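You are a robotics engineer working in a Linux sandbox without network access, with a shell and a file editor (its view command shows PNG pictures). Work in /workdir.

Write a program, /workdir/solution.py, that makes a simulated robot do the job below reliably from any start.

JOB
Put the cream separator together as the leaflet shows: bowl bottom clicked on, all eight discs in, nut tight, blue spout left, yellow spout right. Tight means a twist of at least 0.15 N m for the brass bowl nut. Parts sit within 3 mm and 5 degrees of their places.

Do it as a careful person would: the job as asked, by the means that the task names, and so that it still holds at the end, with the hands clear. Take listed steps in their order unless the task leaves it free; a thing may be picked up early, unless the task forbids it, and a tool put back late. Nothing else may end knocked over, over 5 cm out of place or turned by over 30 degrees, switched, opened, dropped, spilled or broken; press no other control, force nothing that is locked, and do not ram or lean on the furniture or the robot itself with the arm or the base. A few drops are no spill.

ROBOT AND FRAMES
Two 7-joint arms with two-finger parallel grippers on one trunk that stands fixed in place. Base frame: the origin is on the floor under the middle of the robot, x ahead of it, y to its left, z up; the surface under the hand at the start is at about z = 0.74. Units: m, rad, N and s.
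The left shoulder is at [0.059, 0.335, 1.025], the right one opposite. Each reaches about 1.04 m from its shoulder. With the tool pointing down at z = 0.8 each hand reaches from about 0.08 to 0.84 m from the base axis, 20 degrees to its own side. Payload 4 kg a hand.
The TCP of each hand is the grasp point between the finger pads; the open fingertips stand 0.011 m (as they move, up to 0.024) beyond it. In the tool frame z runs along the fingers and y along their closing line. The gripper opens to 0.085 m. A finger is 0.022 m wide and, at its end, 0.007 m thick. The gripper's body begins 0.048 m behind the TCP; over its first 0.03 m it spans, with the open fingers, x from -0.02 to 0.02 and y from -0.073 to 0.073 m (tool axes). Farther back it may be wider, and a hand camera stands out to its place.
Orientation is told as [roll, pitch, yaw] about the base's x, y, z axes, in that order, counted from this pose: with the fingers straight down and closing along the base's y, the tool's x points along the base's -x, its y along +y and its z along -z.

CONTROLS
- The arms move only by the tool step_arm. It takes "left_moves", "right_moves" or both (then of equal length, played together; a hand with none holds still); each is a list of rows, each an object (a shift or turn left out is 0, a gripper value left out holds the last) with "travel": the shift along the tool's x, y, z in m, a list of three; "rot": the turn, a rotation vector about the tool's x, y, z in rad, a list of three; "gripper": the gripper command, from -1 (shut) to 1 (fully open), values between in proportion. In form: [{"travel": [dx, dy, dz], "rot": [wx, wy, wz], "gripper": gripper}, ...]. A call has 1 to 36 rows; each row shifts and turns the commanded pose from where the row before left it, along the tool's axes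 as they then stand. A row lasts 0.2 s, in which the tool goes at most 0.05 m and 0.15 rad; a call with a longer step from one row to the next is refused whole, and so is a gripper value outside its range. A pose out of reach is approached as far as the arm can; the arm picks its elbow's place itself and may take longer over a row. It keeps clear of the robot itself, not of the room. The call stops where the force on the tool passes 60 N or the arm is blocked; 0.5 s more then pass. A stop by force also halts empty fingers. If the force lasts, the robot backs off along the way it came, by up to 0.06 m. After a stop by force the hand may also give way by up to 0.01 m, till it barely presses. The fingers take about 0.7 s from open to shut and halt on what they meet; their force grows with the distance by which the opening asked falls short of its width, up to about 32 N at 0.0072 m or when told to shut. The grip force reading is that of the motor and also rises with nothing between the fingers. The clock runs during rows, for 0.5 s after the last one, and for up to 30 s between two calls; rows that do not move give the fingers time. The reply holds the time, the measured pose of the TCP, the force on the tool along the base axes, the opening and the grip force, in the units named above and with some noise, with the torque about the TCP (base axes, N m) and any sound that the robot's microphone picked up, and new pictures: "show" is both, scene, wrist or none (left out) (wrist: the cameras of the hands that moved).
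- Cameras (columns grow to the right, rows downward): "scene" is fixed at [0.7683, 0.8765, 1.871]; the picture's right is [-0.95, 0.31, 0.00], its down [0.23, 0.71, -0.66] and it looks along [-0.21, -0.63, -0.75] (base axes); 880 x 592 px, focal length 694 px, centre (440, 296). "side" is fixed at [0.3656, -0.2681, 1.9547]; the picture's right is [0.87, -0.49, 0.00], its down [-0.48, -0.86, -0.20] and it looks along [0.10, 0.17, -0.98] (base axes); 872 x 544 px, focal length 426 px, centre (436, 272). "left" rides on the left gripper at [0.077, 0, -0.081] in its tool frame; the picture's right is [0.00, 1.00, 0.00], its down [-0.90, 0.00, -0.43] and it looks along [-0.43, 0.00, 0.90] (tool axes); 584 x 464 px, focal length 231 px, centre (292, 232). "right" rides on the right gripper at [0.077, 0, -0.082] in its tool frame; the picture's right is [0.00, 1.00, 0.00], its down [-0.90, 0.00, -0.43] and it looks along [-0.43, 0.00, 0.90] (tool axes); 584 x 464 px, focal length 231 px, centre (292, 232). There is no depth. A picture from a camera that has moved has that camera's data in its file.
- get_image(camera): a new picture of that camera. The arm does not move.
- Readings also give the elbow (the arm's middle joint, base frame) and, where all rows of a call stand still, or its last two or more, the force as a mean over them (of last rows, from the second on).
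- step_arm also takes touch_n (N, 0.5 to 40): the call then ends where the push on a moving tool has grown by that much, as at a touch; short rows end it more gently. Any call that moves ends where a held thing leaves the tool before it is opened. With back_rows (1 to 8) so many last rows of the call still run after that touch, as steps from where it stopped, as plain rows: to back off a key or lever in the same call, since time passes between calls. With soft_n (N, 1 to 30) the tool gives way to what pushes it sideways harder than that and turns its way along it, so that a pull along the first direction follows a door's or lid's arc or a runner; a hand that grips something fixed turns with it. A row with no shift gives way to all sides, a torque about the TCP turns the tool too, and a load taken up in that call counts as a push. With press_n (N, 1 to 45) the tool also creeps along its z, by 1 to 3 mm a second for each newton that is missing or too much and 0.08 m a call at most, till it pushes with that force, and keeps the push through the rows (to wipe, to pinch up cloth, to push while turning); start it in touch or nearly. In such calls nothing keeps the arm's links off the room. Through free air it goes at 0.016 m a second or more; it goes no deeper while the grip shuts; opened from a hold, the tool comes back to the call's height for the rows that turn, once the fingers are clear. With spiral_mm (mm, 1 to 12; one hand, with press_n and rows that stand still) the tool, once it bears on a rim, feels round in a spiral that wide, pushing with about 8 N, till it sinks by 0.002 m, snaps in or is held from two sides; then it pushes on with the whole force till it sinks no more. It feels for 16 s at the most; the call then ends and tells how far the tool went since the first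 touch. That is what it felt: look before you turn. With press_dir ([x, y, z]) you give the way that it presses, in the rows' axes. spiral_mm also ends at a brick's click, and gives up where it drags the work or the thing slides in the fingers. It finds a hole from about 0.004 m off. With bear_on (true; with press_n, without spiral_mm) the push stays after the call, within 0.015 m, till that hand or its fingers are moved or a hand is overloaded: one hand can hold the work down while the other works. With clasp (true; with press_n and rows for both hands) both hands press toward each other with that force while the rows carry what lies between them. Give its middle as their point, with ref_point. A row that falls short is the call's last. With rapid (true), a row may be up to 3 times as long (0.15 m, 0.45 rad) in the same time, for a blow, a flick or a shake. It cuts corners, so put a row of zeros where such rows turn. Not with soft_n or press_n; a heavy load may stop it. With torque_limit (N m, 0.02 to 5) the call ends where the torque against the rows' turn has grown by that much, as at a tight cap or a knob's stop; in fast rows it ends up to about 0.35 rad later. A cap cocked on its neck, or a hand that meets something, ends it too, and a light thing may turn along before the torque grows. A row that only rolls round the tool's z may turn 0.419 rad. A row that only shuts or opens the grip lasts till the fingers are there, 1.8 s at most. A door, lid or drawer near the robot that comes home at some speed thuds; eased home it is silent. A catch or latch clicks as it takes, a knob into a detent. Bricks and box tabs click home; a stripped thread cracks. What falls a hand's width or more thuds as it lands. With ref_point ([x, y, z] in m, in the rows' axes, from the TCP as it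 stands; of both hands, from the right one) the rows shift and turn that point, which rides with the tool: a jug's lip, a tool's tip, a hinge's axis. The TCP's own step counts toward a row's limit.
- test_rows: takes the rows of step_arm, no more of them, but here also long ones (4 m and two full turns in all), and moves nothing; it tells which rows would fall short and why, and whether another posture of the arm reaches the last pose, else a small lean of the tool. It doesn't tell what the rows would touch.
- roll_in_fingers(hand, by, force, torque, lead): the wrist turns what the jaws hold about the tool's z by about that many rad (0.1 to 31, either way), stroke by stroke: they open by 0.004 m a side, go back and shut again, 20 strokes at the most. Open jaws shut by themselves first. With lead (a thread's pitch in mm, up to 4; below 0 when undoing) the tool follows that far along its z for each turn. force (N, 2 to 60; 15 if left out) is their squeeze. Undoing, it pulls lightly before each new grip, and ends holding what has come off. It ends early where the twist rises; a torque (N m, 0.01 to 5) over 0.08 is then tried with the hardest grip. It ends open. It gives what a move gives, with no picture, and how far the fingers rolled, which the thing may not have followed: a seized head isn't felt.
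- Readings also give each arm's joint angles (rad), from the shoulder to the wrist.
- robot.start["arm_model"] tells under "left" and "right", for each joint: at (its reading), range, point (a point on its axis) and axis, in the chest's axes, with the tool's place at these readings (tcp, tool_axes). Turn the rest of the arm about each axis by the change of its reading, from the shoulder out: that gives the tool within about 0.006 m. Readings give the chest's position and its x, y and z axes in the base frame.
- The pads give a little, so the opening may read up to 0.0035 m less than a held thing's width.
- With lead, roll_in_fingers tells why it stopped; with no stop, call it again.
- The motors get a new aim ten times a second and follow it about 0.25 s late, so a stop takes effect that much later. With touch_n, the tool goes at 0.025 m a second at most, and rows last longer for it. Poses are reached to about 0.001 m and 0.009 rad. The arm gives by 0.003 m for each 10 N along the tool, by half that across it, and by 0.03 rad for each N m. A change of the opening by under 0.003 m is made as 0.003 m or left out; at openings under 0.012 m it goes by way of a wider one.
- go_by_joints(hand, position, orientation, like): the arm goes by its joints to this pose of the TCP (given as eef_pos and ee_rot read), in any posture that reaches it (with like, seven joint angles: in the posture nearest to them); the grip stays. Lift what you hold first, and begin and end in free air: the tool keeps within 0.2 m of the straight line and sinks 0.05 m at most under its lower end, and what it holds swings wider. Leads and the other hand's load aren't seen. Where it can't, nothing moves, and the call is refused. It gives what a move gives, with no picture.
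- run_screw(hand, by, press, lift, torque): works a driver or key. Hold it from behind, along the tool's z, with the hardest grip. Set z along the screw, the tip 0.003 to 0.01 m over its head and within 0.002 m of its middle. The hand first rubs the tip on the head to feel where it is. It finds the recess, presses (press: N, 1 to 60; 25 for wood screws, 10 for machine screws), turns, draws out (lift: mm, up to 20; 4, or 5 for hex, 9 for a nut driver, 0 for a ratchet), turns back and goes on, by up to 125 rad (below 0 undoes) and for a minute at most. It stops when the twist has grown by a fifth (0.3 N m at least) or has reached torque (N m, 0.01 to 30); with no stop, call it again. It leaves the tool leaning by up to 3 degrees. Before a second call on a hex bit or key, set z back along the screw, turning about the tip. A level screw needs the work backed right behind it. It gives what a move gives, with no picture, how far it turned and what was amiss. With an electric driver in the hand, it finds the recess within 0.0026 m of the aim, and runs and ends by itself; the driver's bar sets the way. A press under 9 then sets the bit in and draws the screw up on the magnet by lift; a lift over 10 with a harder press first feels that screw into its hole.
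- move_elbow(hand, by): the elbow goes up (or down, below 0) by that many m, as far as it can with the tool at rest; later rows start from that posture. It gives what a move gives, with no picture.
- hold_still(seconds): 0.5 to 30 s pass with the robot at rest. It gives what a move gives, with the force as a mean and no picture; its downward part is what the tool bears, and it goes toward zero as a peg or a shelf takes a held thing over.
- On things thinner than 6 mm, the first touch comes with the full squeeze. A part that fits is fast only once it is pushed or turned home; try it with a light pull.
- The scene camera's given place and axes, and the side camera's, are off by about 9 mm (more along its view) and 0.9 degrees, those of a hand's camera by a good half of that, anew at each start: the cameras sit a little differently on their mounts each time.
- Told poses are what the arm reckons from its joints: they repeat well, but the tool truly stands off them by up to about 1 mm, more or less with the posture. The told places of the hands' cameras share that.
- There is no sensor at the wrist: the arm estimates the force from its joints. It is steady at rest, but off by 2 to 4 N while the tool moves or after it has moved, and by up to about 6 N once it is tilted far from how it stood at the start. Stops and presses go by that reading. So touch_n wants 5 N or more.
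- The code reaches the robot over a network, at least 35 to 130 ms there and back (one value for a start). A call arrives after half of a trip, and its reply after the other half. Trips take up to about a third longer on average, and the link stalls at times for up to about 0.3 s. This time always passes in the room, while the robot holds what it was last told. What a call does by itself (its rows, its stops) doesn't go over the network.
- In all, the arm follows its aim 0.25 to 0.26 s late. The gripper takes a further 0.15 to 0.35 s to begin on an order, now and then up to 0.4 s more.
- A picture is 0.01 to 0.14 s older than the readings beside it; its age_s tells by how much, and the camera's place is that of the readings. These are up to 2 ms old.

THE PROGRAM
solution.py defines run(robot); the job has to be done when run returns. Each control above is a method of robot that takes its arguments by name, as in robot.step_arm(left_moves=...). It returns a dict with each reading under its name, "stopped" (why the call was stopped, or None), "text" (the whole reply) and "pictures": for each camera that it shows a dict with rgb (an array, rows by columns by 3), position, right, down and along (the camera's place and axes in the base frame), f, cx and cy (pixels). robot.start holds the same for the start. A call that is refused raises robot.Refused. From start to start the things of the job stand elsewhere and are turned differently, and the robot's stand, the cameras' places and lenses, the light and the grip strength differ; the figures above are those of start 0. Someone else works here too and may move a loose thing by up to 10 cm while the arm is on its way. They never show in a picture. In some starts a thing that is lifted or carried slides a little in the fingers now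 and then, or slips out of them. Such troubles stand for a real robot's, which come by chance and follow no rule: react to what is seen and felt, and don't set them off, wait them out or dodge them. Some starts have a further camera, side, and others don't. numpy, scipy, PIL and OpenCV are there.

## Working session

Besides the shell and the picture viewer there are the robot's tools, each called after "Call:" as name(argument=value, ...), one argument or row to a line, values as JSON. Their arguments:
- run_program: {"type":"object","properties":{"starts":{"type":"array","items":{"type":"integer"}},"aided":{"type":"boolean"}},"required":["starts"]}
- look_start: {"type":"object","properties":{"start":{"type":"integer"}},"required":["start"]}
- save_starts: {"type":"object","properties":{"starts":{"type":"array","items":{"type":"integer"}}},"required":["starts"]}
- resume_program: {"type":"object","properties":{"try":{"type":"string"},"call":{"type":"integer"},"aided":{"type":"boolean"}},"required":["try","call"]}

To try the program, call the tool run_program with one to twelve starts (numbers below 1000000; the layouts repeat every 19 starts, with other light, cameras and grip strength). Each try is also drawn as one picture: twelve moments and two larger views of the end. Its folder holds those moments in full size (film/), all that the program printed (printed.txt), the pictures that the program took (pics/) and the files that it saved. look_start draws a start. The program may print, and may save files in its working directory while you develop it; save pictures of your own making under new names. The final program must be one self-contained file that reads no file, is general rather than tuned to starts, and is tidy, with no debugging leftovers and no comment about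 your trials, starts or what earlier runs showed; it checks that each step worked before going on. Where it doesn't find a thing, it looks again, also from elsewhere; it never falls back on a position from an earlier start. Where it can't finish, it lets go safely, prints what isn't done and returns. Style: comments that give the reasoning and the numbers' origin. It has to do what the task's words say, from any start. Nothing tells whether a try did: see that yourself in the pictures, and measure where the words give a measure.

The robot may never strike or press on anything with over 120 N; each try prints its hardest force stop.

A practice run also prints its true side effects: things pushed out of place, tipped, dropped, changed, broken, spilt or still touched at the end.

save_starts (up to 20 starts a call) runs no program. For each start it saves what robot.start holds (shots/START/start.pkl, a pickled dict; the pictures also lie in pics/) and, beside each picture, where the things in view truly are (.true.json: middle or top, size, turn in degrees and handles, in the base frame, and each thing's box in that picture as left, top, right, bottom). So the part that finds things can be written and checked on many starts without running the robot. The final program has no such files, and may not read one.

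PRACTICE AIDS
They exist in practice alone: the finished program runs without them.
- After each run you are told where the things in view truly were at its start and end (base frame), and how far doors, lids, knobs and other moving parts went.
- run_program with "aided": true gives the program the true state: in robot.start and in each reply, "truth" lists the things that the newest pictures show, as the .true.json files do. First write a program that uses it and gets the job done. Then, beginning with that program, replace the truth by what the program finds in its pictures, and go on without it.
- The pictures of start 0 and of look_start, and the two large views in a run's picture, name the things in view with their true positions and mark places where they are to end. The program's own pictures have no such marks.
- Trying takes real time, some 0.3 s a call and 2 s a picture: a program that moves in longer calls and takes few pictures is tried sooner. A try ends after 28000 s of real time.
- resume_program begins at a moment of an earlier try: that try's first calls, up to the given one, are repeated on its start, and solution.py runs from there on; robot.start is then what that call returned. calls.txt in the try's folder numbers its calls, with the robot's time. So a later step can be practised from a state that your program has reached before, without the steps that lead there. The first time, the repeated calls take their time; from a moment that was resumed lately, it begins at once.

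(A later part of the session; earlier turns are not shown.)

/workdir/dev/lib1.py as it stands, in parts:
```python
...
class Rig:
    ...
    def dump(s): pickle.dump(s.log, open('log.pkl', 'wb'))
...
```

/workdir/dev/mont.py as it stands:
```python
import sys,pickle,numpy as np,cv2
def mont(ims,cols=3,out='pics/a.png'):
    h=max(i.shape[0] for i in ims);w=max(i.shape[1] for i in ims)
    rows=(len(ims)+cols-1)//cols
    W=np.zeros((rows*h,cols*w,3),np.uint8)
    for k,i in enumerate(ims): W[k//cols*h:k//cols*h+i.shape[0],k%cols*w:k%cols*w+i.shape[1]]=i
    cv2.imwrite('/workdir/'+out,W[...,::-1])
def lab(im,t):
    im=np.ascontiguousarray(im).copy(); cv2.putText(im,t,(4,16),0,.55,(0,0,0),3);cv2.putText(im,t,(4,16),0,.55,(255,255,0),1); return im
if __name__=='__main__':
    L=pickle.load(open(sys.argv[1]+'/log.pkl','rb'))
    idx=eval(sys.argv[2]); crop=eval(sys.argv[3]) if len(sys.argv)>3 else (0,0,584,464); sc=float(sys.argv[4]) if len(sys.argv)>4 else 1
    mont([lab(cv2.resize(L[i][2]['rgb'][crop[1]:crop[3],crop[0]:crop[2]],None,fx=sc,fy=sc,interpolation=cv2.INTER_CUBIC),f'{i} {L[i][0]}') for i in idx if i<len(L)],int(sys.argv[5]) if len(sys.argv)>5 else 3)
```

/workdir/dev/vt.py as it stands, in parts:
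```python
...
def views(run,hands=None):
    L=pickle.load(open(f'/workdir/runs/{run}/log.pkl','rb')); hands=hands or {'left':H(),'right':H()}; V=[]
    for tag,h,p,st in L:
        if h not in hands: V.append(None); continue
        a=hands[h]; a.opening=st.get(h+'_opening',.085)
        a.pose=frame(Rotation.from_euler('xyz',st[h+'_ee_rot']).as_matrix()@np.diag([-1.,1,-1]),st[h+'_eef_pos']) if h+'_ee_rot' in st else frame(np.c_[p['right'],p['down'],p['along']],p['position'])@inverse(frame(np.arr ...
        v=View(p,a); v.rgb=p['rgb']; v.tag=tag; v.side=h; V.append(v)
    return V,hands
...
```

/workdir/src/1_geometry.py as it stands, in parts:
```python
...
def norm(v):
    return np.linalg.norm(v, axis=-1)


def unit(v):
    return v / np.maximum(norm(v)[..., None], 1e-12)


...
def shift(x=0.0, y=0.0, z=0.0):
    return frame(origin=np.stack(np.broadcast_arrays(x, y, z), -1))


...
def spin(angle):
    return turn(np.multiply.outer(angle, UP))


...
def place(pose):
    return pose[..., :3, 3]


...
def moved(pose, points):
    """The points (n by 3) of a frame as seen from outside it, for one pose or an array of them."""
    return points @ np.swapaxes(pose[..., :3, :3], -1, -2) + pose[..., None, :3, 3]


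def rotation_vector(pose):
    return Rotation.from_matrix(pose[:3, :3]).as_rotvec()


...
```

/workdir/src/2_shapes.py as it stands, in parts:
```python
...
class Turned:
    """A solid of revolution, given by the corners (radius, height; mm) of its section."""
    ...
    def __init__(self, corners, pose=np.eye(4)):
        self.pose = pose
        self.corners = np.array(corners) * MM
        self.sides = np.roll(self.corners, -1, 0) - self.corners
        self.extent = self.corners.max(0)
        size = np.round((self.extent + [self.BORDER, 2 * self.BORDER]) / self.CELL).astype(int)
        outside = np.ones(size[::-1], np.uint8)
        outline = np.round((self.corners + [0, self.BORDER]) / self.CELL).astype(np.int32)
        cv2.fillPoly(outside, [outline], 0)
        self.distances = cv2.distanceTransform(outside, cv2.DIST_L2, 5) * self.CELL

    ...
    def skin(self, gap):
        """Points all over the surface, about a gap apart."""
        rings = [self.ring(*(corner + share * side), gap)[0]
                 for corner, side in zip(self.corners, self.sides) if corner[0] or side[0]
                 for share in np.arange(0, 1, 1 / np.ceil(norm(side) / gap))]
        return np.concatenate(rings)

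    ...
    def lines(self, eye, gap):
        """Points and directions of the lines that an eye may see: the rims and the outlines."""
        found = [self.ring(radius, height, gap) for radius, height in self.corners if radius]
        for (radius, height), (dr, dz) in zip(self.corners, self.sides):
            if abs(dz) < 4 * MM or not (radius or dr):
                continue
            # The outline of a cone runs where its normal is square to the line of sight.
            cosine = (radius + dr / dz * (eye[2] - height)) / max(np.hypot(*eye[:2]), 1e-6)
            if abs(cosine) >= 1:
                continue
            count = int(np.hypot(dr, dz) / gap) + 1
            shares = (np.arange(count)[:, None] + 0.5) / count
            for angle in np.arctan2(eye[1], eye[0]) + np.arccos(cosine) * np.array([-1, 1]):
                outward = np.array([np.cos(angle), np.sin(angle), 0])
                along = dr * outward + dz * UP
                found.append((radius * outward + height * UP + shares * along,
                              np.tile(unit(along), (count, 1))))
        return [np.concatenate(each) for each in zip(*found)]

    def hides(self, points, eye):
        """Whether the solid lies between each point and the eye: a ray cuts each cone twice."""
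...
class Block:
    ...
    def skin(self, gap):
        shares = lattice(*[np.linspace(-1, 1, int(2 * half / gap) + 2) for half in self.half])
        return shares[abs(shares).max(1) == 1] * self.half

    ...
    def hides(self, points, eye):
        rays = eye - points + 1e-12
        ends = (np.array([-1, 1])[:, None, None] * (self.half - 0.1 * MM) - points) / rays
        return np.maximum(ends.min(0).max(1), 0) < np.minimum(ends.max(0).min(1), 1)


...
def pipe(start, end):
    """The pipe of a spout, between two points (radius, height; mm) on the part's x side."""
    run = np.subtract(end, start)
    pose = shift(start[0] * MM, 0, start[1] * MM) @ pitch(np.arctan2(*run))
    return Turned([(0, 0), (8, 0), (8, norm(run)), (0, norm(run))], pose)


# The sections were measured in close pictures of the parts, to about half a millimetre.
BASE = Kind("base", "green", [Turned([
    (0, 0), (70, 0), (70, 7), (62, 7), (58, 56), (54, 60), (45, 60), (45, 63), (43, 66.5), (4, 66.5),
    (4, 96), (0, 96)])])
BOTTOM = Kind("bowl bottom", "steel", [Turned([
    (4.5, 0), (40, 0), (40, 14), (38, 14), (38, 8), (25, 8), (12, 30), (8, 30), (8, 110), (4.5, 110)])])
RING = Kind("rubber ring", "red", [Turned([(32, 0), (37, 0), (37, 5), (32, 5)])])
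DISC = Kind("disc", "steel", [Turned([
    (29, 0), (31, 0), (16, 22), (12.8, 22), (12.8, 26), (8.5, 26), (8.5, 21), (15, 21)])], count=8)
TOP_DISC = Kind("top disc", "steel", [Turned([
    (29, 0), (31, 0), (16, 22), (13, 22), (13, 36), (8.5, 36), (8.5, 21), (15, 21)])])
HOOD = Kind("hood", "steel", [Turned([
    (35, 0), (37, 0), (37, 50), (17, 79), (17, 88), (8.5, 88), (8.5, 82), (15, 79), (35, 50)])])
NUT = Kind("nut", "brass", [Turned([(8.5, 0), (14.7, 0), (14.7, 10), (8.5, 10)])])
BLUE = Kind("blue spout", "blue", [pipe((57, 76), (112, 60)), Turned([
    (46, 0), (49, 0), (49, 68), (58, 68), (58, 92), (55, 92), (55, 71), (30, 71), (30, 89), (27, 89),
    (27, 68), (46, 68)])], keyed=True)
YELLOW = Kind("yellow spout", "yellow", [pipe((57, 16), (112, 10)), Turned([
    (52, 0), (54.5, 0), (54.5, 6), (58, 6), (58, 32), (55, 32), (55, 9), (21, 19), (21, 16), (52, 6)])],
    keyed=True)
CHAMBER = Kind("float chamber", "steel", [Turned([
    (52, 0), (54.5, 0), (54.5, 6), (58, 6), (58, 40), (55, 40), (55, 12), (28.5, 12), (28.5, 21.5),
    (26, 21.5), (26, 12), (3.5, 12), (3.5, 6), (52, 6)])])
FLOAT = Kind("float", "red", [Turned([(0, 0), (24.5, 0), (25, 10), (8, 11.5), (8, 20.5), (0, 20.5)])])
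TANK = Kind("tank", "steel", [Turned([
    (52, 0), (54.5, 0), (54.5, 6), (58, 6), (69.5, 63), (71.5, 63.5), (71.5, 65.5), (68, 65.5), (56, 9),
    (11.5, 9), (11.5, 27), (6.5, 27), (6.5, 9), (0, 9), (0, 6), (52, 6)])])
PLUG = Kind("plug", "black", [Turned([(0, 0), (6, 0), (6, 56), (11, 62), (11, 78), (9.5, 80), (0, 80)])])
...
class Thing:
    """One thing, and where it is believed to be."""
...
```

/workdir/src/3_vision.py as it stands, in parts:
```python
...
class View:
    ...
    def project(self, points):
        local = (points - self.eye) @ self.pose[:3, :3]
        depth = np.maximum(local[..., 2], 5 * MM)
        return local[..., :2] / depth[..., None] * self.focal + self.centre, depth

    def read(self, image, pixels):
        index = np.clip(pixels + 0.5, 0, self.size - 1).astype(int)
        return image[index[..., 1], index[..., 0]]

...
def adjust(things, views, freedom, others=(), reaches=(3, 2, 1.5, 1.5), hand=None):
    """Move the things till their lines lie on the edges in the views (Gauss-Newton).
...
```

View /workdir/pics/a.png

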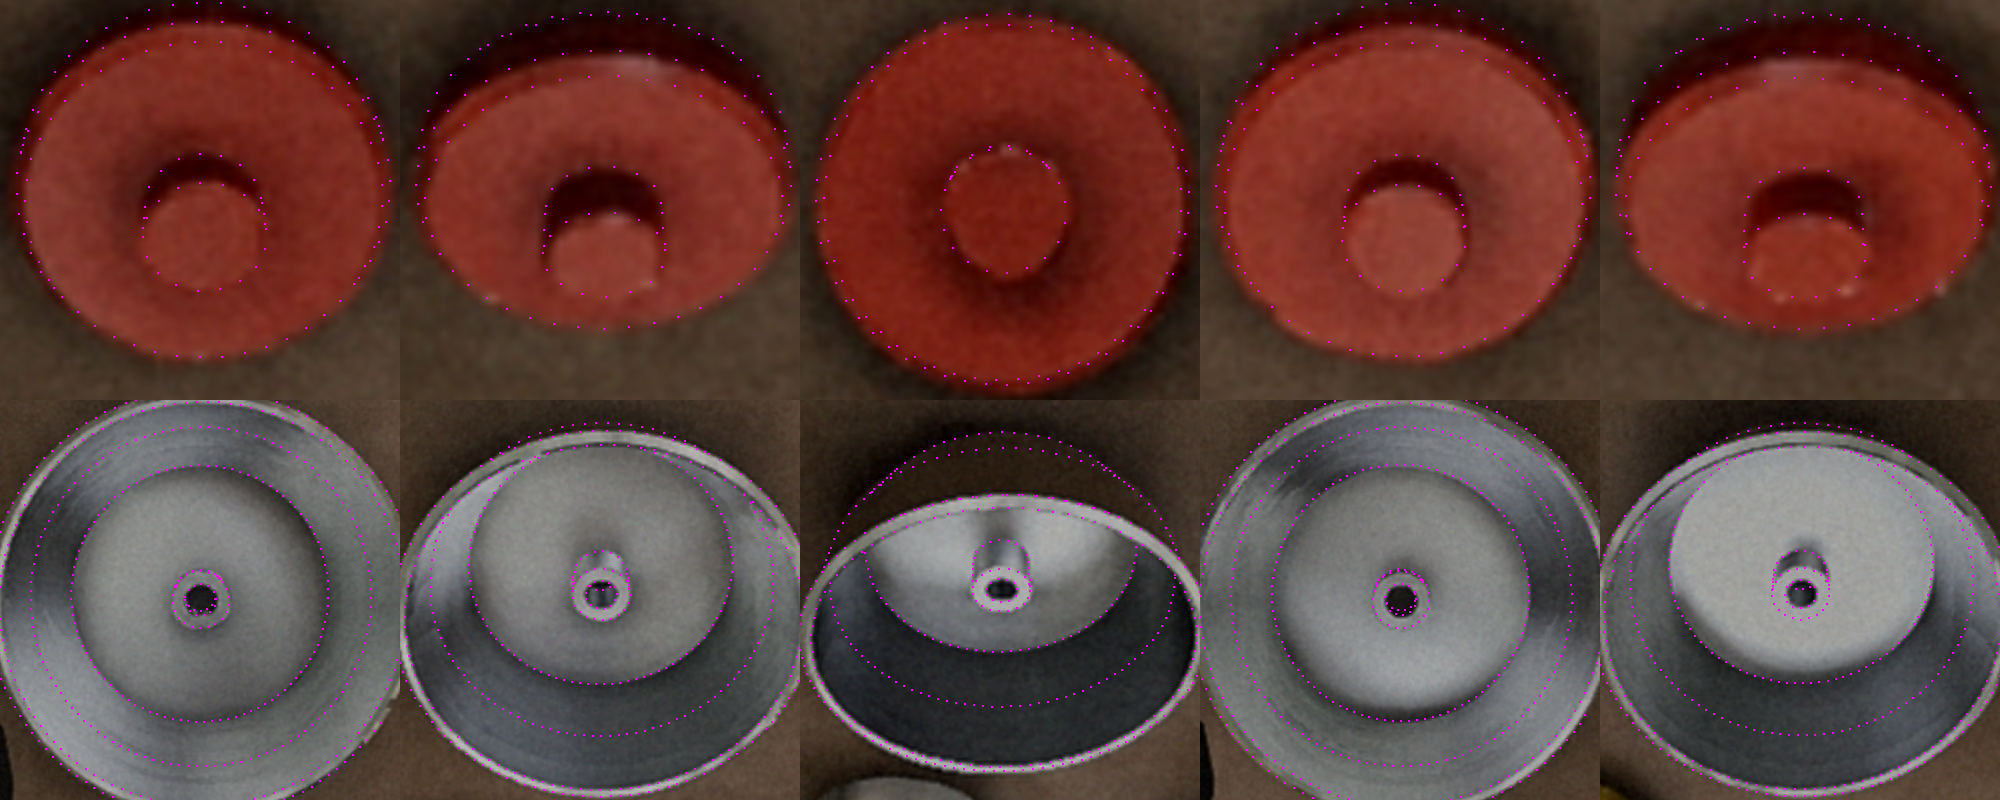

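```bash
cd /workdir; python3 - <<'E'
s=open('src/2_shapes.py').read()
s=s.replace("pipe((57, 76), (112, 60))","pipe((57, 82.5), (111.5, 72))").replace("pipe((57, 16), (112, 10))","pipe((57, 22), (111.5, 12.5))").replace("(8, 0), (8, norm(run))","(8.3, 0), (8.3, norm(run))")
s=s.replace("(0, 0), (24.5, 0), (25, 10), (8, 11.5), (8, 20.5), (0, 20.5)","(0, 0), (24.5, 0), (24.5, 10), (7.8, 11), (7.8, 20.5), (0, 20.5)")
s=s.replace("""(58, 6), (69.5, 63), (71.5, 63.5), (71.5, 65.5), (68, 65.5), (56, 9),
    (11.5, 9),""","""(58, 6), (68, 34), (69.5, 63.5), (71.5, 63.5), (71.5, 65.5),
    (67.5, 65.5), (66.5, 34), (56, 9), (11.5, 9),""").replace("(6.5, 9), (0, 9), (0, 6), (52, 6)])])\nPLUG","(6.5, 9), (0, 9), (0, 6),\n    (52, 6)])])\nPLUG")
s=s.replace("[Turned([(0, 0), (6, 0), (6, 56), (11, 62), (11, 78), (9.5, 80), (0, 80)])]","[Turned([\n    (0, 0), (4.5, 0), (5.8, 2), (5.8, 61.5), (10.8, 61.5), (10.8, 79.5), (0, 79.5)])]")
s=s.replace("""        self.extent = self.corners.max(0)
        size = np.round((self.extent + [self.BORDER, 2 * self.BORDER]) / self.CELL).astype(int)
""","""        bends = (unit(self.sides) * unit(np.roll(self.sides, 1, 0))).sum(1)
        self.rims = self.corners[(self.corners[:, 0] > 0) & (bends < np.cos(25 * DEG))]
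        size = np.round((self.corners.max(0) + [self.BORDER, 2 * self.BORDER]) / self.CELL).astype(int)
""").replace("for radius, height in self.corners if radius]","for radius, height in self.rims]")
open('src/2_shapes.py','w').write(s)
E
cat >> dev/vt.py <<'E'
NAMES={'red rubber ring':RING,'separator disc':DISC,'white top disc':TOP_DISC,'separator bowl hood':HOOD,'blue skim spout':BLUE,'yellow cream spout':YELLOW,'white float chamber':CHAMBER,'red float':FLOAT,'steel milk tank':TANK}
def truth(run):
    out=[]
    for t in pickle.load(open(f'/workdir/runs/{run}/truth.pkl','rb')):
        k=NAMES.get(t['name'])
        if k is None: continue
        y=(t['yaw']+180*(k is BLUE))*DEG
        out.append(Thing(k,shift(*t['centre'][:2],.74)@spin(y)@shift(-.0275*k.keyed)))
    return out
E
cat > dev/t12.py <<'E'
from vt import *
S={}
for s in range(19,29):
    V,hs=views(f'008_start{s}'); T=truth(f'008_start{s}')
    if s==25: T+=[Thing(BASE,shift(.488,-.031,.74)),Thing(BOTTOM,shift(.58,.1285,.74)),Thing(NUT,shift(.4775,.089,.74)),Thing(PLUG,shift(.2716,.0198,.74)),Thing(STAND,shift(.338,-.05,.74)),Thing(REST,shift(.493,.345,.74)@spin(90*DEG))]
    for h in hs:
        vs=[v for v in V[1:] if v.side==h]; t0=time.time()
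        adjust([t for t in T if t.kind in (DISC,CHAMBER,BLUE,YELLOW,TANK)],vs,[.0005,.0005,0,0,0,.0],reaches=(12,5,2,1.5),hand=hs[h]); print(s,h,place(hs[h].mount)*1000,rotation_vector(hs[h].mount)/DEG,round(time.time()-t0,1))
        for v in vs[1:4]:
            L=np.log(v.image+6); F=np.dstack([L[...,0]-L[...,1],L[...,2]-L[...,1],np.log(v.image.mean(2)+6)])
            f=F[v.free]; m=(abs(f[:,0]-.22)<.1)&(abs(f[:,1]+.21)<.1); ref=np.median(f[m],0); F=F-ref+[.22,-.21,0]
            S.setdefault('table',[]).append((f[m]-ref+[.22,-.21,0])[::200])
            for t in T:
                X=moved(t.pose,t.kind.skin[::3]); X=X[~t.hides(X,v.eye)]; px=v.project(X)[0]; px=px[v.read(v.free,px)]
                if len(px): S.setdefault(t.kind.name,[]).append(v.read(F,px))
    pickle.dump({h:hs[h].mount for h in hs},open(f'runs/008_start{s}/mount.pkl','wb'))
np.set_printoptions(precision=2)
for n in S: print(n.ljust(14),*np.percentile(np.concatenate(S[n]),[10,30,50,70,90],0).T)
E
python3 dev/t12.py
```

```text
19 left [ 0.6985 -3.8768 -2.2963] [-0.0037 -0.1692 -0.2369] 0.6
19 right [  0.2938  -3.5544 -11.5016] [-0.2626 -0.1299 -0.1852] 0.7
20 left [ 2.1895 -2.247  -2.2931] [-0.5954 -0.4771  0.1269] 0.6
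20 right [1.4365 3.3017 4.2679] [-0.0088 -0.2151  0.2171] 0.7
21 left [ 0.7119 -2.4053 -2.2635] [-0.2137  0.1146  0.1834] 0.6
21 right [ 0.054  -3.6775  5.6685] [ 0.3478  0.2769 -0.2854] 0.6
22 left [-3.6817 -3.1525 -1.2993] [0.4203 0.2275 0.5462] 0.6
22 right [4.1312 0.8058 2.4585] [ 0.1039  0.3367 -0.3035] 0.7
23 left [-0.7204  1.9172 -1.7163] [-0.0056 -0.4801  0.035 ] 0.6
23 right [1.4379 7.1758 5.1945] [-0.097   0.0216 -0.2765] 0.7
24 left [2.2535 3.0468 1.026 ] [-0.5236 -0.5895  0.6319] 0.6
24 right [ 6.7898 -4.5184 -7.3382] [-0.1441 -0.1613 -0.5783] 0.7
25 left [ 0.0669 -3.9167 -5.7334] [0.1993 0.1182 0.285 ] 0.6
25 right [-2.7055 -3.1823  1.3435] [ 0.019  -0.1768  0.3346] 0.7
26 left [-4.1602 -0.689   0.996 ] [0.1657 0.5262 0.281 ] 0.6
26 right [ 4.2171  1.6063 -5.3793] [ 0.2832 -0.4637 -0.4493] 0.9
27 left [-1.4109 -3.5733  9.4139] [ 0.4781 -0.3082  0.4537] 0.7
27 right [-1.2567  4.5531 -5.5914] [-0.4782  0.015   0.0031] 0.7
28 left [ 1.4035 -0.1899 -3.7613] [-0.0142 -0.0787 -0.0205] 0.7
28 right [-1.1671  1.3293 -9.3992] [ 0.0197 -0.2437 -0.2305] 0.8
table          [0.19 0.21 0.22 0.23 0.25] [-0.26 -0.23 -0.21 -0.19 -0.17] [-0.35 -0.11 -0.    0.09  0.22]
rubber ring    [0.38 0.56 0.69 0.81 0.98] [-0.31 -0.26 -0.24 -0.22 -0.19] [-0.6  -0.29 -0.15 -0.03  0.1 ]
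disc           [-0.01  0.01  0.04  0.09  0.15] [-0.12 -0.07 -0.03 -0.    0.03] [-0.19  0.    0.2   0.47  0.76]
top disc       [-0.    0.01  0.02  0.03  0.07] [-0.06 -0.03 -0.02 -0.01  0.01] [0.17 0.51 0.66 0.77 0.89]
hood           [-0.    0.04  0.11  0.22  0.28] [-0.29 -0.19 -0.09 -0.04 -0.  ] [-0.84 -0.47 -0.05  0.35  0.74]
blue spout     [-0.85 -0.61 -0.46 -0.3  -0.07] [0.18 0.32 0.44 0.53 0.75] [-1.24 -0.63 -0.23  0.08  0.44]
float chamber  [-0.01  0.    0.01  0.02  0.05] [-0.05 -0.03 -0.02 -0.    0.01] [0.1  0.41 0.56 0.7  0.84]
float          [0.68 0.83 0.94 1.03 1.2 ] [-0.31 -0.25 -0.22 -0.19 -0.13] [-0.78 -0.24 -0.03  0.09  0.22]
yellow spout   [0.07 0.11 0.14 0.21 0.27] [-1.48 -1.05 -0.84 -0.68 -0.45] [-0.54 -0.09  0.27  0.49  0.65]
tank           [-0.05 -0.03 -0.01  0.04  0.28] [-0.28 -0.04  0.02  0.04  0.08] [-0.8  -0.26  0.31  0.64  0.86]
base           [-0.73 -0.53 -0.32 -0.06  0.  ] [-0.4  -0.3  -0.22 -0.05  0.02] [-1.1  -0.73 -0.41  0.07  0.76]
bowl bottom    [-0.02 -0.01  0.    0.02  0.13] [-0.11 -0.01  0.01  0.02  0.04] [-0.4   0.2   0.46  0.61  0.76]
wooden rest    [0.08 0.1  0.15 0.2  0.28] [-0.41 -0.28 -0.21 -0.17 -0.12] [-0.71 -0.1   0.12  0.5   0.62]
nut            [0.05 0.16 0.25 0.28 0.33] [-0.76 -0.62 -0.56 -0.41 -0.14] [-0.85 -0.45 -0.15  0.06  0.6 ]
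plug           [0.02 0.09 0.19 0.21 0.29] [-0.24 -0.18 -0.16 -0.05  0.03] [-2.22 -2.06 -1.3  -0.96 -0.36]
wooden stand   [0.09 0.11 0.19 0.24 0.3 ] [-0.45 -0.36 -0.29 -0.25 -0.18] [-0.69 -0.31  0.03  0.58  0.66]
```

```bash
cd /workdir && ls -la . src dev runs | head -120 && cat src/1_geometry.py
```

```text
.:
total 48
drwxr-xr-x  8 agent agent 4096 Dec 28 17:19 .
drwxr-xr-x 22 root  root  4096 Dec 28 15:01 ..
drwxr-xr-x  2 agent agent 4096 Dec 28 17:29 dev
drwxr-xr-x  2 agent agent 4096 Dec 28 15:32 pics
drwxr-xr-x 31 agent agent 4096 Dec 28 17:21 runs
drwxr-xr-x 21 agent agent 4096 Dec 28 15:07 shots
-rw-r--r--  1 agent agent 8316 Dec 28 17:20 solution.py
drwxr-xr-x  2 agent agent 4096 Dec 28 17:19 src
drwxr-xr-x  3 agent agent 4096 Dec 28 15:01 start0

dev:
total 108
drwxr-xr-x 2 agent agent 4096 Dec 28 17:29 .
drwxr-xr-x 8 agent agent 4096 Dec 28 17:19 ..
-rw-r--r-- 1 agent agent 2296 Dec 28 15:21 acc.py
-rw-r--r-- 1 agent agent 2975 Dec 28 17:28 cal25.pkl
-rw-r--r-- 1 agent agent  551 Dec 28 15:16 cal6.pkl
-rw-r--r-- 1 agent agent  615 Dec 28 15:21 cal6b.pkl
-rw-r--r-- 1 agent agent  531 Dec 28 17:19 col.py
-rw-r--r-- 1 agent agent  415 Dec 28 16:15 exp.py
-rw-r--r-- 1 agent agent 1976 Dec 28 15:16 geo.py
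-rw-r--r-- 1 agent agent 2693 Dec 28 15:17 lib0.py
-rw-r--r-- 1 agent agent 6660 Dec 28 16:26 lib1.py
-rw-r--r-- 1 agent agent  932 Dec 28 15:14 mont.py
-rw-r--r-- 1 agent agent  162 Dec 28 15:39 pp.sh
-rw-r--r-- 1 agent agent 1034 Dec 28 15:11 t1.py
-rw-r--r-- 1 agent agent  981 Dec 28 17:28 t10.py
-rw-r--r-- 1 agent agent 1556 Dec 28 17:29 t11.py
-rw-r--r-- 1 agent agent 1398 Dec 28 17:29 t12.py
-rw-r--r-- 1 agent agent  894 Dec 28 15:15 t2.py
-rw-r--r-- 1 agent agent 1926 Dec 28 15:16 t3.py
-rw-r--r-- 1 agent agent 2038 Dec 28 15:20 t4.py
-rw-r--r-- 1 agent agent 1935 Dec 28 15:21 t5.py
-rw-r--r-- 1 agent agent 1734 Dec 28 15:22 t6.py
-rw-r--r-- 1 agent agent  869 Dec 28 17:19 t7.py
-rw-r--r-- 1 agent agent 1141 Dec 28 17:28 t8.py
-rw-r--r-- 1 agent agent 2354 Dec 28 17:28 t9.py
-rw-r--r-- 1 agent agent 2389 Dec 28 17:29 vt.py

runs:
total 124
drwxr-xr-x 31 agent agent 4096 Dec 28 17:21 .
drwxr-xr-x  8 agent agent 4096 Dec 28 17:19 ..
drwxr-xr-x  4 agent agent 4096 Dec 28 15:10 002_start0
drwxr-xr-x  4 agent agent 4096 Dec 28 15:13 003_start6
drwxr-xr-x  4 agent agent 4096 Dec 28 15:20 004_start6
drwxr-xr-x  4 agent agent 4096 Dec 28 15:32 005_start6
drwxr-xr-x  4 agent agent 4096 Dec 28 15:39 006_start6
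drwxr-xr-x  4 agent agent 4096 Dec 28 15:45 007_start0
drwxr-xr-x  4 agent agent 4096 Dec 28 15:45 007_start1
drwxr-xr-x  4 agent agent 4096 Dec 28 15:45 007_start2
drwxr-xr-x  4 agent agent 4096 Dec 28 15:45 007_start3
drwxr-xr-x  4 agent agent 4096 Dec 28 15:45 007_start4
drwxr-xr-x  4 agent agent 4096 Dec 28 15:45 007_start5
drwxr-xr-x  4 agent agent 4096 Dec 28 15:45 007_start7
drwxr-xr-x  4 agent agent 4096 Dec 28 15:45 007_start8
drwxr-xr-x  4 agent agent 4096 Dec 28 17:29 008_start19
drwxr-xr-x  4 agent agent 4096 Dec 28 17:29 008_start20
drwxr-xr-x  4 agent agent 4096 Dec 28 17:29 008_start21
drwxr-xr-x  4 agent agent 4096 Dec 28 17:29 008_start22
drwxr-xr-x  4 agent agent 4096 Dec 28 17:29 008_start23
drwxr-xr-x  4 agent agent 4096 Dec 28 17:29 008_start24
drwxr-xr-x  4 agent agent 4096 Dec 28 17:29 008_start25
drwxr-xr-x  4 agent agent 4096 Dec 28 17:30 008_start26
drwxr-xr-x  4 agent agent 4096 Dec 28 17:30 008_start27
drwxr-xr-x  4 agent agent 4096 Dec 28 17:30 008_start28
drwxr-xr-x  4 agent agent 4096 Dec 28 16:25 009_start6
drwxr-xr-x  4 agent agent 4096 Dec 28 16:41 010_start6
drwxr-xr-x  4 agent agent 4096 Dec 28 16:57 011_start6
drwxr-xr-x  3 agent agent 4096 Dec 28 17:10 012_start6
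drwxr-xr-x  4 agent agent 4096 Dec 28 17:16 013_start6
drwxr-xr-x  4 agent agent 4096 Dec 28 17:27 014_start25

src:
total 32
drwxr-xr-x 2 agent agent  4096 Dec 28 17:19 .
drwxr-xr-x 8 agent agent  4096 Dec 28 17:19 ..
-rw-r--r-- 1 agent agent  3352 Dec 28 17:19 1_geometry.py
-rw-r--r-- 1 agent agent 10089 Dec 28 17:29 2_shapes.py
-rw-r--r-- 1 agent agent  7382 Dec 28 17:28 3_vision.py
"""Put the cream separator together in the order of its leaflet.

The hand cameras find each part by laying the outlines of its measured shape over the pictures.
A small planner picks the hand and the grip, by way of a stop on the table where no one grip
serves both ends. Every part is looked at before it is gripped, in the fingers, and in its seat.

Lengths are in m unless a table says mm. A pose is a 4 x 4 matrix; a part's frame has its origin
in the middle of its foot and z along its axis.
"""
from dataclasses import dataclass, field
from itertools import product

import cv2
import numpy as np
from scipy.ndimage import maximum_filter
from scipy.spatial import Delaunay
from scipy.spatial.transform import Rotation

TABLE = 0.74  # height of the table's top, from the job's description
MM = 0.001
DEG = np.pi / 180
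UP = np.array([0.0, 0.0, 1.0])


class Trouble(Exception):
    """A step did not go as expected; the text says what was seen or felt."""


# ---------------------------------------------------------------------------------------------
# Poses
# ---------------------------------------------------------------------------------------------

def norm(v):
    return np.linalg.norm(v, axis=-1)


def unit(v):
    return v / np.maximum(norm(v)[..., None], 1e-12)


def wrap(angle):
    return (angle + np.pi) % (2 * np.pi) - np.pi


def frame(axes=np.eye(3), origin=(0, 0, 0)):
    pose = np.zeros(np.broadcast_shapes(np.shape(axes)[:-2], np.shape(origin)[:-1]) + (4, 4))
    pose[..., :3, :3], pose[..., :3, 3], pose[..., 3, 3] = axes, origin, 1
    return pose


def shift(x=0.0, y=0.0, z=0.0):
    return frame(origin=np.stack(np.broadcast_arrays(x, y, z), -1))


def turn(rotation_vector):
    shape = np.shape(rotation_vector)[:-1]
    axes = Rotation.from_rotvec(np.reshape(rotation_vector, (-1, 3))).as_matrix()
    return frame(axes.reshape(shape + (3, 3)))


def spin(angle):
    return turn(np.multiply.outer(angle, UP))


def pitch(angle):
    return turn(np.multiply.outer(angle, [0.0, 1.0, 0.0]))


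def inverse(pose):
    return np.linalg.inv(pose)


def place(pose):
    return pose[..., :3, 3]


def axis(pose):
    return pose[..., :3, 2]


def moved(pose, points):
    """The points (n by 3) of a frame as seen from outside it, for one pose or an array of them."""
    return points @ np.swapaxes(pose[..., :3, :3], -1, -2) + pose[..., None, :3, 3]


def rotation_vector(pose):
    return Rotation.from_matrix(pose[:3, :3]).as_rotvec()


def swing(a, b):
    """The rotation vector of the shortest turn from direction a to direction b."""
    normal = np.cross(a, b)
    return unit(normal) * np.arctan2(norm(normal), a @ b)


def tilt(pose):
    return np.arccos(np.clip(pose[..., 2, 2], -1, 1))


def heading(pose):
    return np.arctan2(pose[1, 0], pose[0, 0])


def nudged(pose, step):
    """The pose shifted by step[:3] and turned about its own origin by step[3:], in outer axes."""
    return frame(turn(step[3:])[:3, :3] @ pose[:3, :3], place(pose) + step[:3])


def lattice(*ranges):
    """All combinations of the values, one to a row."""
    return np.stack(np.meshgrid(*ranges, indexing="ij"), -1).reshape(-1, len(ranges))


def spread(reach, step):
    """Values a step apart from -reach to reach, 0 among them."""
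    count = int(round(reach / step))
    return np.arange(-count, count + 1) * step
```

```bash
cd /workdir && cat src/2_shapes.py
```

```text
# ---------------------------------------------------------------------------------------------
# Shapes
# ---------------------------------------------------------------------------------------------

class Turned:
    """A solid of revolution, given by the corners (radius, height; mm) of its section."""

    CELL, BORDER = 0.5 * MM, 80 * MM  # of the table of distances

    def __init__(self, corners, pose=np.eye(4)):
        self.pose = pose
        self.corners = np.array(corners) * MM
        self.sides = np.roll(self.corners, -1, 0) - self.corners
        bends = (unit(self.sides) * unit(np.roll(self.sides, 1, 0))).sum(1)
        self.rims = self.corners[(self.corners[:, 0] > 0) & (bends < np.cos(25 * DEG))]
        size = np.round((self.corners.max(0) + [self.BORDER, 2 * self.BORDER]) / self.CELL).astype(int)
        outside = np.ones(size[::-1], np.uint8)
        outline = np.round((self.corners + [0, self.BORDER]) / self.CELL).astype(np.int32)
        cv2.fillPoly(outside, [outline], 0)
        self.distances = cv2.distanceTransform(outside, cv2.DIST_L2, 5) * self.CELL

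    def distance(self, points):
        """How far the points are from the solid: 0 inside, and counted only up to BORDER."""
        rows = (points[..., 2] + self.BORDER) / self.CELL + 0.5
        columns = np.hypot(points[..., 0], points[..., 1]) / self.CELL + 0.5
        return self.distances[np.clip(rows, 0, self.distances.shape[0] - 1).astype(int),
                              np.clip(columns, 0, self.distances.shape[1] - 1).astype(int)]

    def skin(self, gap):
        """Points all over the surface, about a gap apart."""
        rings = [self.ring(*(corner + share * side), gap)[0]
                 for corner, side in zip(self.corners, self.sides) if corner[0] or side[0]
                 for share in np.arange(0, 1, 1 / np.ceil(norm(side) / gap))]
        return np.concatenate(rings)

    @staticmethod
    def ring(radius, height, gap):
        angles = np.linspace(0, 2 * np.pi, int(2 * np.pi * radius / gap) + 3, endpoint=False)
        cos, sin, zero = np.cos(angles), np.sin(angles), np.zeros_like(angles)
        return np.c_[radius * cos, radius * sin, zero + height], np.c_[-sin, cos, zero]

    def lines(self, eye, gap):
        """Points and directions of the lines that an eye may see: the rims and the outlines."""
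        found = [self.ring(radius, height, gap) for radius, height in self.rims]
        for (radius, height), (dr, dz) in zip(self.corners, self.sides):
            if abs(dz) < 4 * MM or not (radius or dr):
                continue
            # The outline of a cone runs where its normal is square to the line of sight.
            cosine = (radius + dr / dz * (eye[2] - height)) / max(np.hypot(*eye[:2]), 1e-6)
            if abs(cosine) >= 1:
                continue
            count = int(np.hypot(dr, dz) / gap) + 1
            shares = (np.arange(count)[:, None] + 0.5) / count
            for angle in np.arctan2(eye[1], eye[0]) + np.arccos(cosine) * np.array([-1, 1]):
                outward = np.array([np.cos(angle), np.sin(angle), 0])
                along = dr * outward + dz * UP
                found.append((radius * outward + height * UP + shares * along,
                              np.tile(unit(along), (count, 1))))
        return [np.concatenate(each) for each in zip(*found)]

    def hides(self, points, eye):
        """Whether the solid lies between each point and the eye: a ray cuts each cone twice."""
        rays = unit(eye - points)
        (r0, z0), (dr, dz) = self.corners.T, self.sides.T
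        start, ray = points[:, None], rays[:, None]
        offset, slope = dz * r0 + dr * (start[..., 2] - z0), dr * ray[..., 2]
        a = dz ** 2 * (ray[..., :2] ** 2).sum(-1) - slope ** 2
        b = dz ** 2 * (ray[..., :2] * start[..., :2]).sum(-1) - slope * offset
        c = dz ** 2 * (start[..., :2] ** 2).sum(-1) - offset ** 2
        root = np.sqrt(np.maximum(b * b - a * c, 0))
        hidden = np.zeros(len(points), bool)
        for far in (-b + root, -b - root):
            far = far / np.where(a == 0, 1e-30, a)
            cut = start + far[..., None] * ray
            r, z = np.hypot(cut[..., 0], cut[..., 1]) - r0, cut[..., 2] - z0
            share = (r * dr + z * dz) / (dr ** 2 + dz ** 2)
            on_side = (abs(share - 0.5) < 0.5) & (np.hypot(r - share * dr, z - share * dz) < 1e-5)
            hidden |= (on_side & (far > 0.3 * MM) & (far < norm(eye - points)[:, None])).any(1)
        return hidden


class Block:
    """A box of a size (mm) round the origin of its pose."""

    def __init__(self, size, pose):
        self.pose = pose
        self.half = np.array(size) * MM / 2

    def distance(self, points):
        return norm(np.maximum(abs(points) - self.half, 0))

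    def skin(self, gap):
        shares = lattice(*[np.linspace(-1, 1, int(2 * half / gap) + 2) for half in self.half])
        return shares[abs(shares).max(1) == 1] * self.half

    def lines(self, eye, gap):
        shares = lattice(*[np.linspace(-1, 1, int(2 * half / gap) + 2) for half in self.half])
        shares = shares[(abs(shares) == 1).sum(1) == 2]
        return shares * self.half, 1.0 * (abs(shares) < 1)

    def hides(self, points, eye):
        rays = eye - points + 1e-12
        ends = (np.array([-1, 1])[:, None, None] * (self.half - 0.1 * MM) - points) / rays
        return np.maximum(ends.min(0).max(1), 0) < np.minimum(ends.max(0).min(1), 1)


@dataclass(eq=False)
class Kind:
    """A sort of thing on the table."""

    name: str
    paint: str
    solids: list
    count: int = 1
    keyed: bool = False  # whether its turn about its own axis shows

    def __post_init__(self):
        self.skin = np.concatenate([moved(s.pose, s.skin(7 * MM)) for s in self.solids])
        self.height = self.skin[:, 2].max()
        self.middle = UP * self.height / 2
        self.bound = norm(self.skin - self.middle).max()


def pipe(start, end):
    """The pipe of a spout, between two points (radius, height; mm) on the part's x side."""
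    run = np.subtract(end, start)
    pose = shift(start[0] * MM, 0, start[1] * MM) @ pitch(np.arctan2(*run))
    return Turned([(0, 0), (8.3, 0), (8.3, norm(run)), (0, norm(run))], pose)


# The sections were measured in close pictures of the parts, to about half a millimetre.
BASE = Kind("base", "green", [Turned([
    (0, 0), (70, 0), (70, 7), (62, 7), (58, 56), (54, 60), (45, 60), (45, 63), (43, 66.5), (4, 66.5),
    (4, 96), (0, 96)])])
BOTTOM = Kind("bowl bottom", "steel", [Turned([
    (4.5, 0), (40, 0), (40, 14), (38, 14), (38, 8), (25, 8), (12, 30), (8, 30), (8, 110), (4.5, 110)])])
RING = Kind("rubber ring", "red", [Turned([(32, 0), (37, 0), (37, 5), (32, 5)])])
DISC = Kind("disc", "steel", [Turned([
    (29, 0), (31, 0), (16, 22), (12.8, 22), (12.8, 26), (8.5, 26), (8.5, 21), (15, 21)])], count=8)
TOP_DISC = Kind("top disc", "steel", [Turned([
    (29, 0), (31, 0), (16, 22), (13, 22), (13, 36), (8.5, 36), (8.5, 21), (15, 21)])])
HOOD = Kind("hood", "steel", [Turned([
    (35, 0), (37, 0), (37, 50), (17, 79), (17, 88), (8.5, 88), (8.5, 82), (15, 79), (35, 50)])])
NUT = Kind("nut", "brass", [Turned([(8.5, 0), (14.7, 0), (14.7, 10), (8.5, 10)])])
BLUE = Kind("blue spout", "blue", [pipe((57, 82.5), (111.5, 72)), Turned([
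    (46, 0), (49, 0), (49, 68), (58, 68), (58, 92), (55, 92), (55, 71), (30, 71), (30, 89), (27, 89),
    (27, 68), (46, 68)])], keyed=True)
YELLOW = Kind("yellow spout", "yellow", [pipe((57, 22), (111.5, 12.5)), Turned([
    (52, 0), (54.5, 0), (54.5, 6), (58, 6), (58, 32), (55, 32), (55, 9), (21, 19), (21, 16), (52, 6)])],
    keyed=True)
CHAMBER = Kind("float chamber", "steel", [Turned([
    (52, 0), (54.5, 0), (54.5, 6), (58, 6), (58, 40), (55, 40), (55, 12), (28.5, 12), (28.5, 21.5),
    (26, 21.5), (26, 12), (3.5, 12), (3.5, 6), (52, 6)])])
FLOAT = Kind("float", "red", [Turned([(0, 0), (24.5, 0), (24.5, 10), (7.8, 11), (7.8, 20.5), (0, 20.5)])])
TANK = Kind("tank", "steel", [Turned([
    (52, 0), (54.5, 0), (54.5, 6), (58, 6), (68, 34), (69.5, 63.5), (71.5, 63.5), (71.5, 65.5),
    (67.5, 65.5), (66.5, 34), (56, 9), (11.5, 9), (11.5, 27), (6.5, 27), (6.5, 9), (0, 9), (0, 6),
    (52, 6)])])
PLUG = Kind("plug", "black", [Turned([
    (0, 0), (4.5, 0), (5.8, 2), (5.8, 61.5), (10.8, 61.5), (10.8, 79.5), (0, 79.5)])])
STAND = Kind("wooden stand", "wood", [Block((57, 57, 26), shift(z=13 * MM))], keyed=True)
REST = Kind("wooden rest", "wood", [Block((8, 60, 10), shift(x * MM, 0, 5 * MM)) for x in (-25, 25)]
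            + [Block((42, 8, 4), shift(z=2 * MM))], keyed=True)
LEAFLET = Kind("leaflet", "steel", [Block((297, 420, 2), pitch(-58 * DEG) @ shift(148.5 * MM))],
               keyed=True)


@dataclass(eq=False)
class Thing:
    """One thing, and where it is believed to be."""

    kind: Kind
    pose: np.ndarray
    fitted: bool = False  # whether it sits in its place on the separator

    @property
    def middle(self):
        return moved(self.pose, self.kind.middle[None])[0]

    def solids(self):
        return [(solid, self.pose @ solid.pose) for solid in self.kind.solids]

    def distance(self, points):
        return np.min([solid.distance(moved(inverse(pose), points))
                       for solid, pose in self.solids()], 0)

    def hides(self, points, eye):
        hidden = np.zeros(len(points), bool)
        rays = unit(eye - points)
        near = norm(np.cross(self.middle - points, rays)) < self.kind.bound
        for solid, pose in self.solids() if near.any() else ():
            local = moved(inverse(pose), np.vstack([points[near], eye]))
            hidden[near] |= solid.hides(local[:-1], local[-1])
        return hidden

    def lines(self, eye, gap):
        """Points and directions along the thing's edges and outlines, hidden ones among them."""
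        found = []
        for solid, pose in self.solids():
            points, directions = solid.lines(moved(inverse(pose), eye[None])[0], gap)
            found.append((moved(pose, points), directions @ pose[:3, :3].T))
        return [np.concatenate(each) for each in zip(*found)]
```

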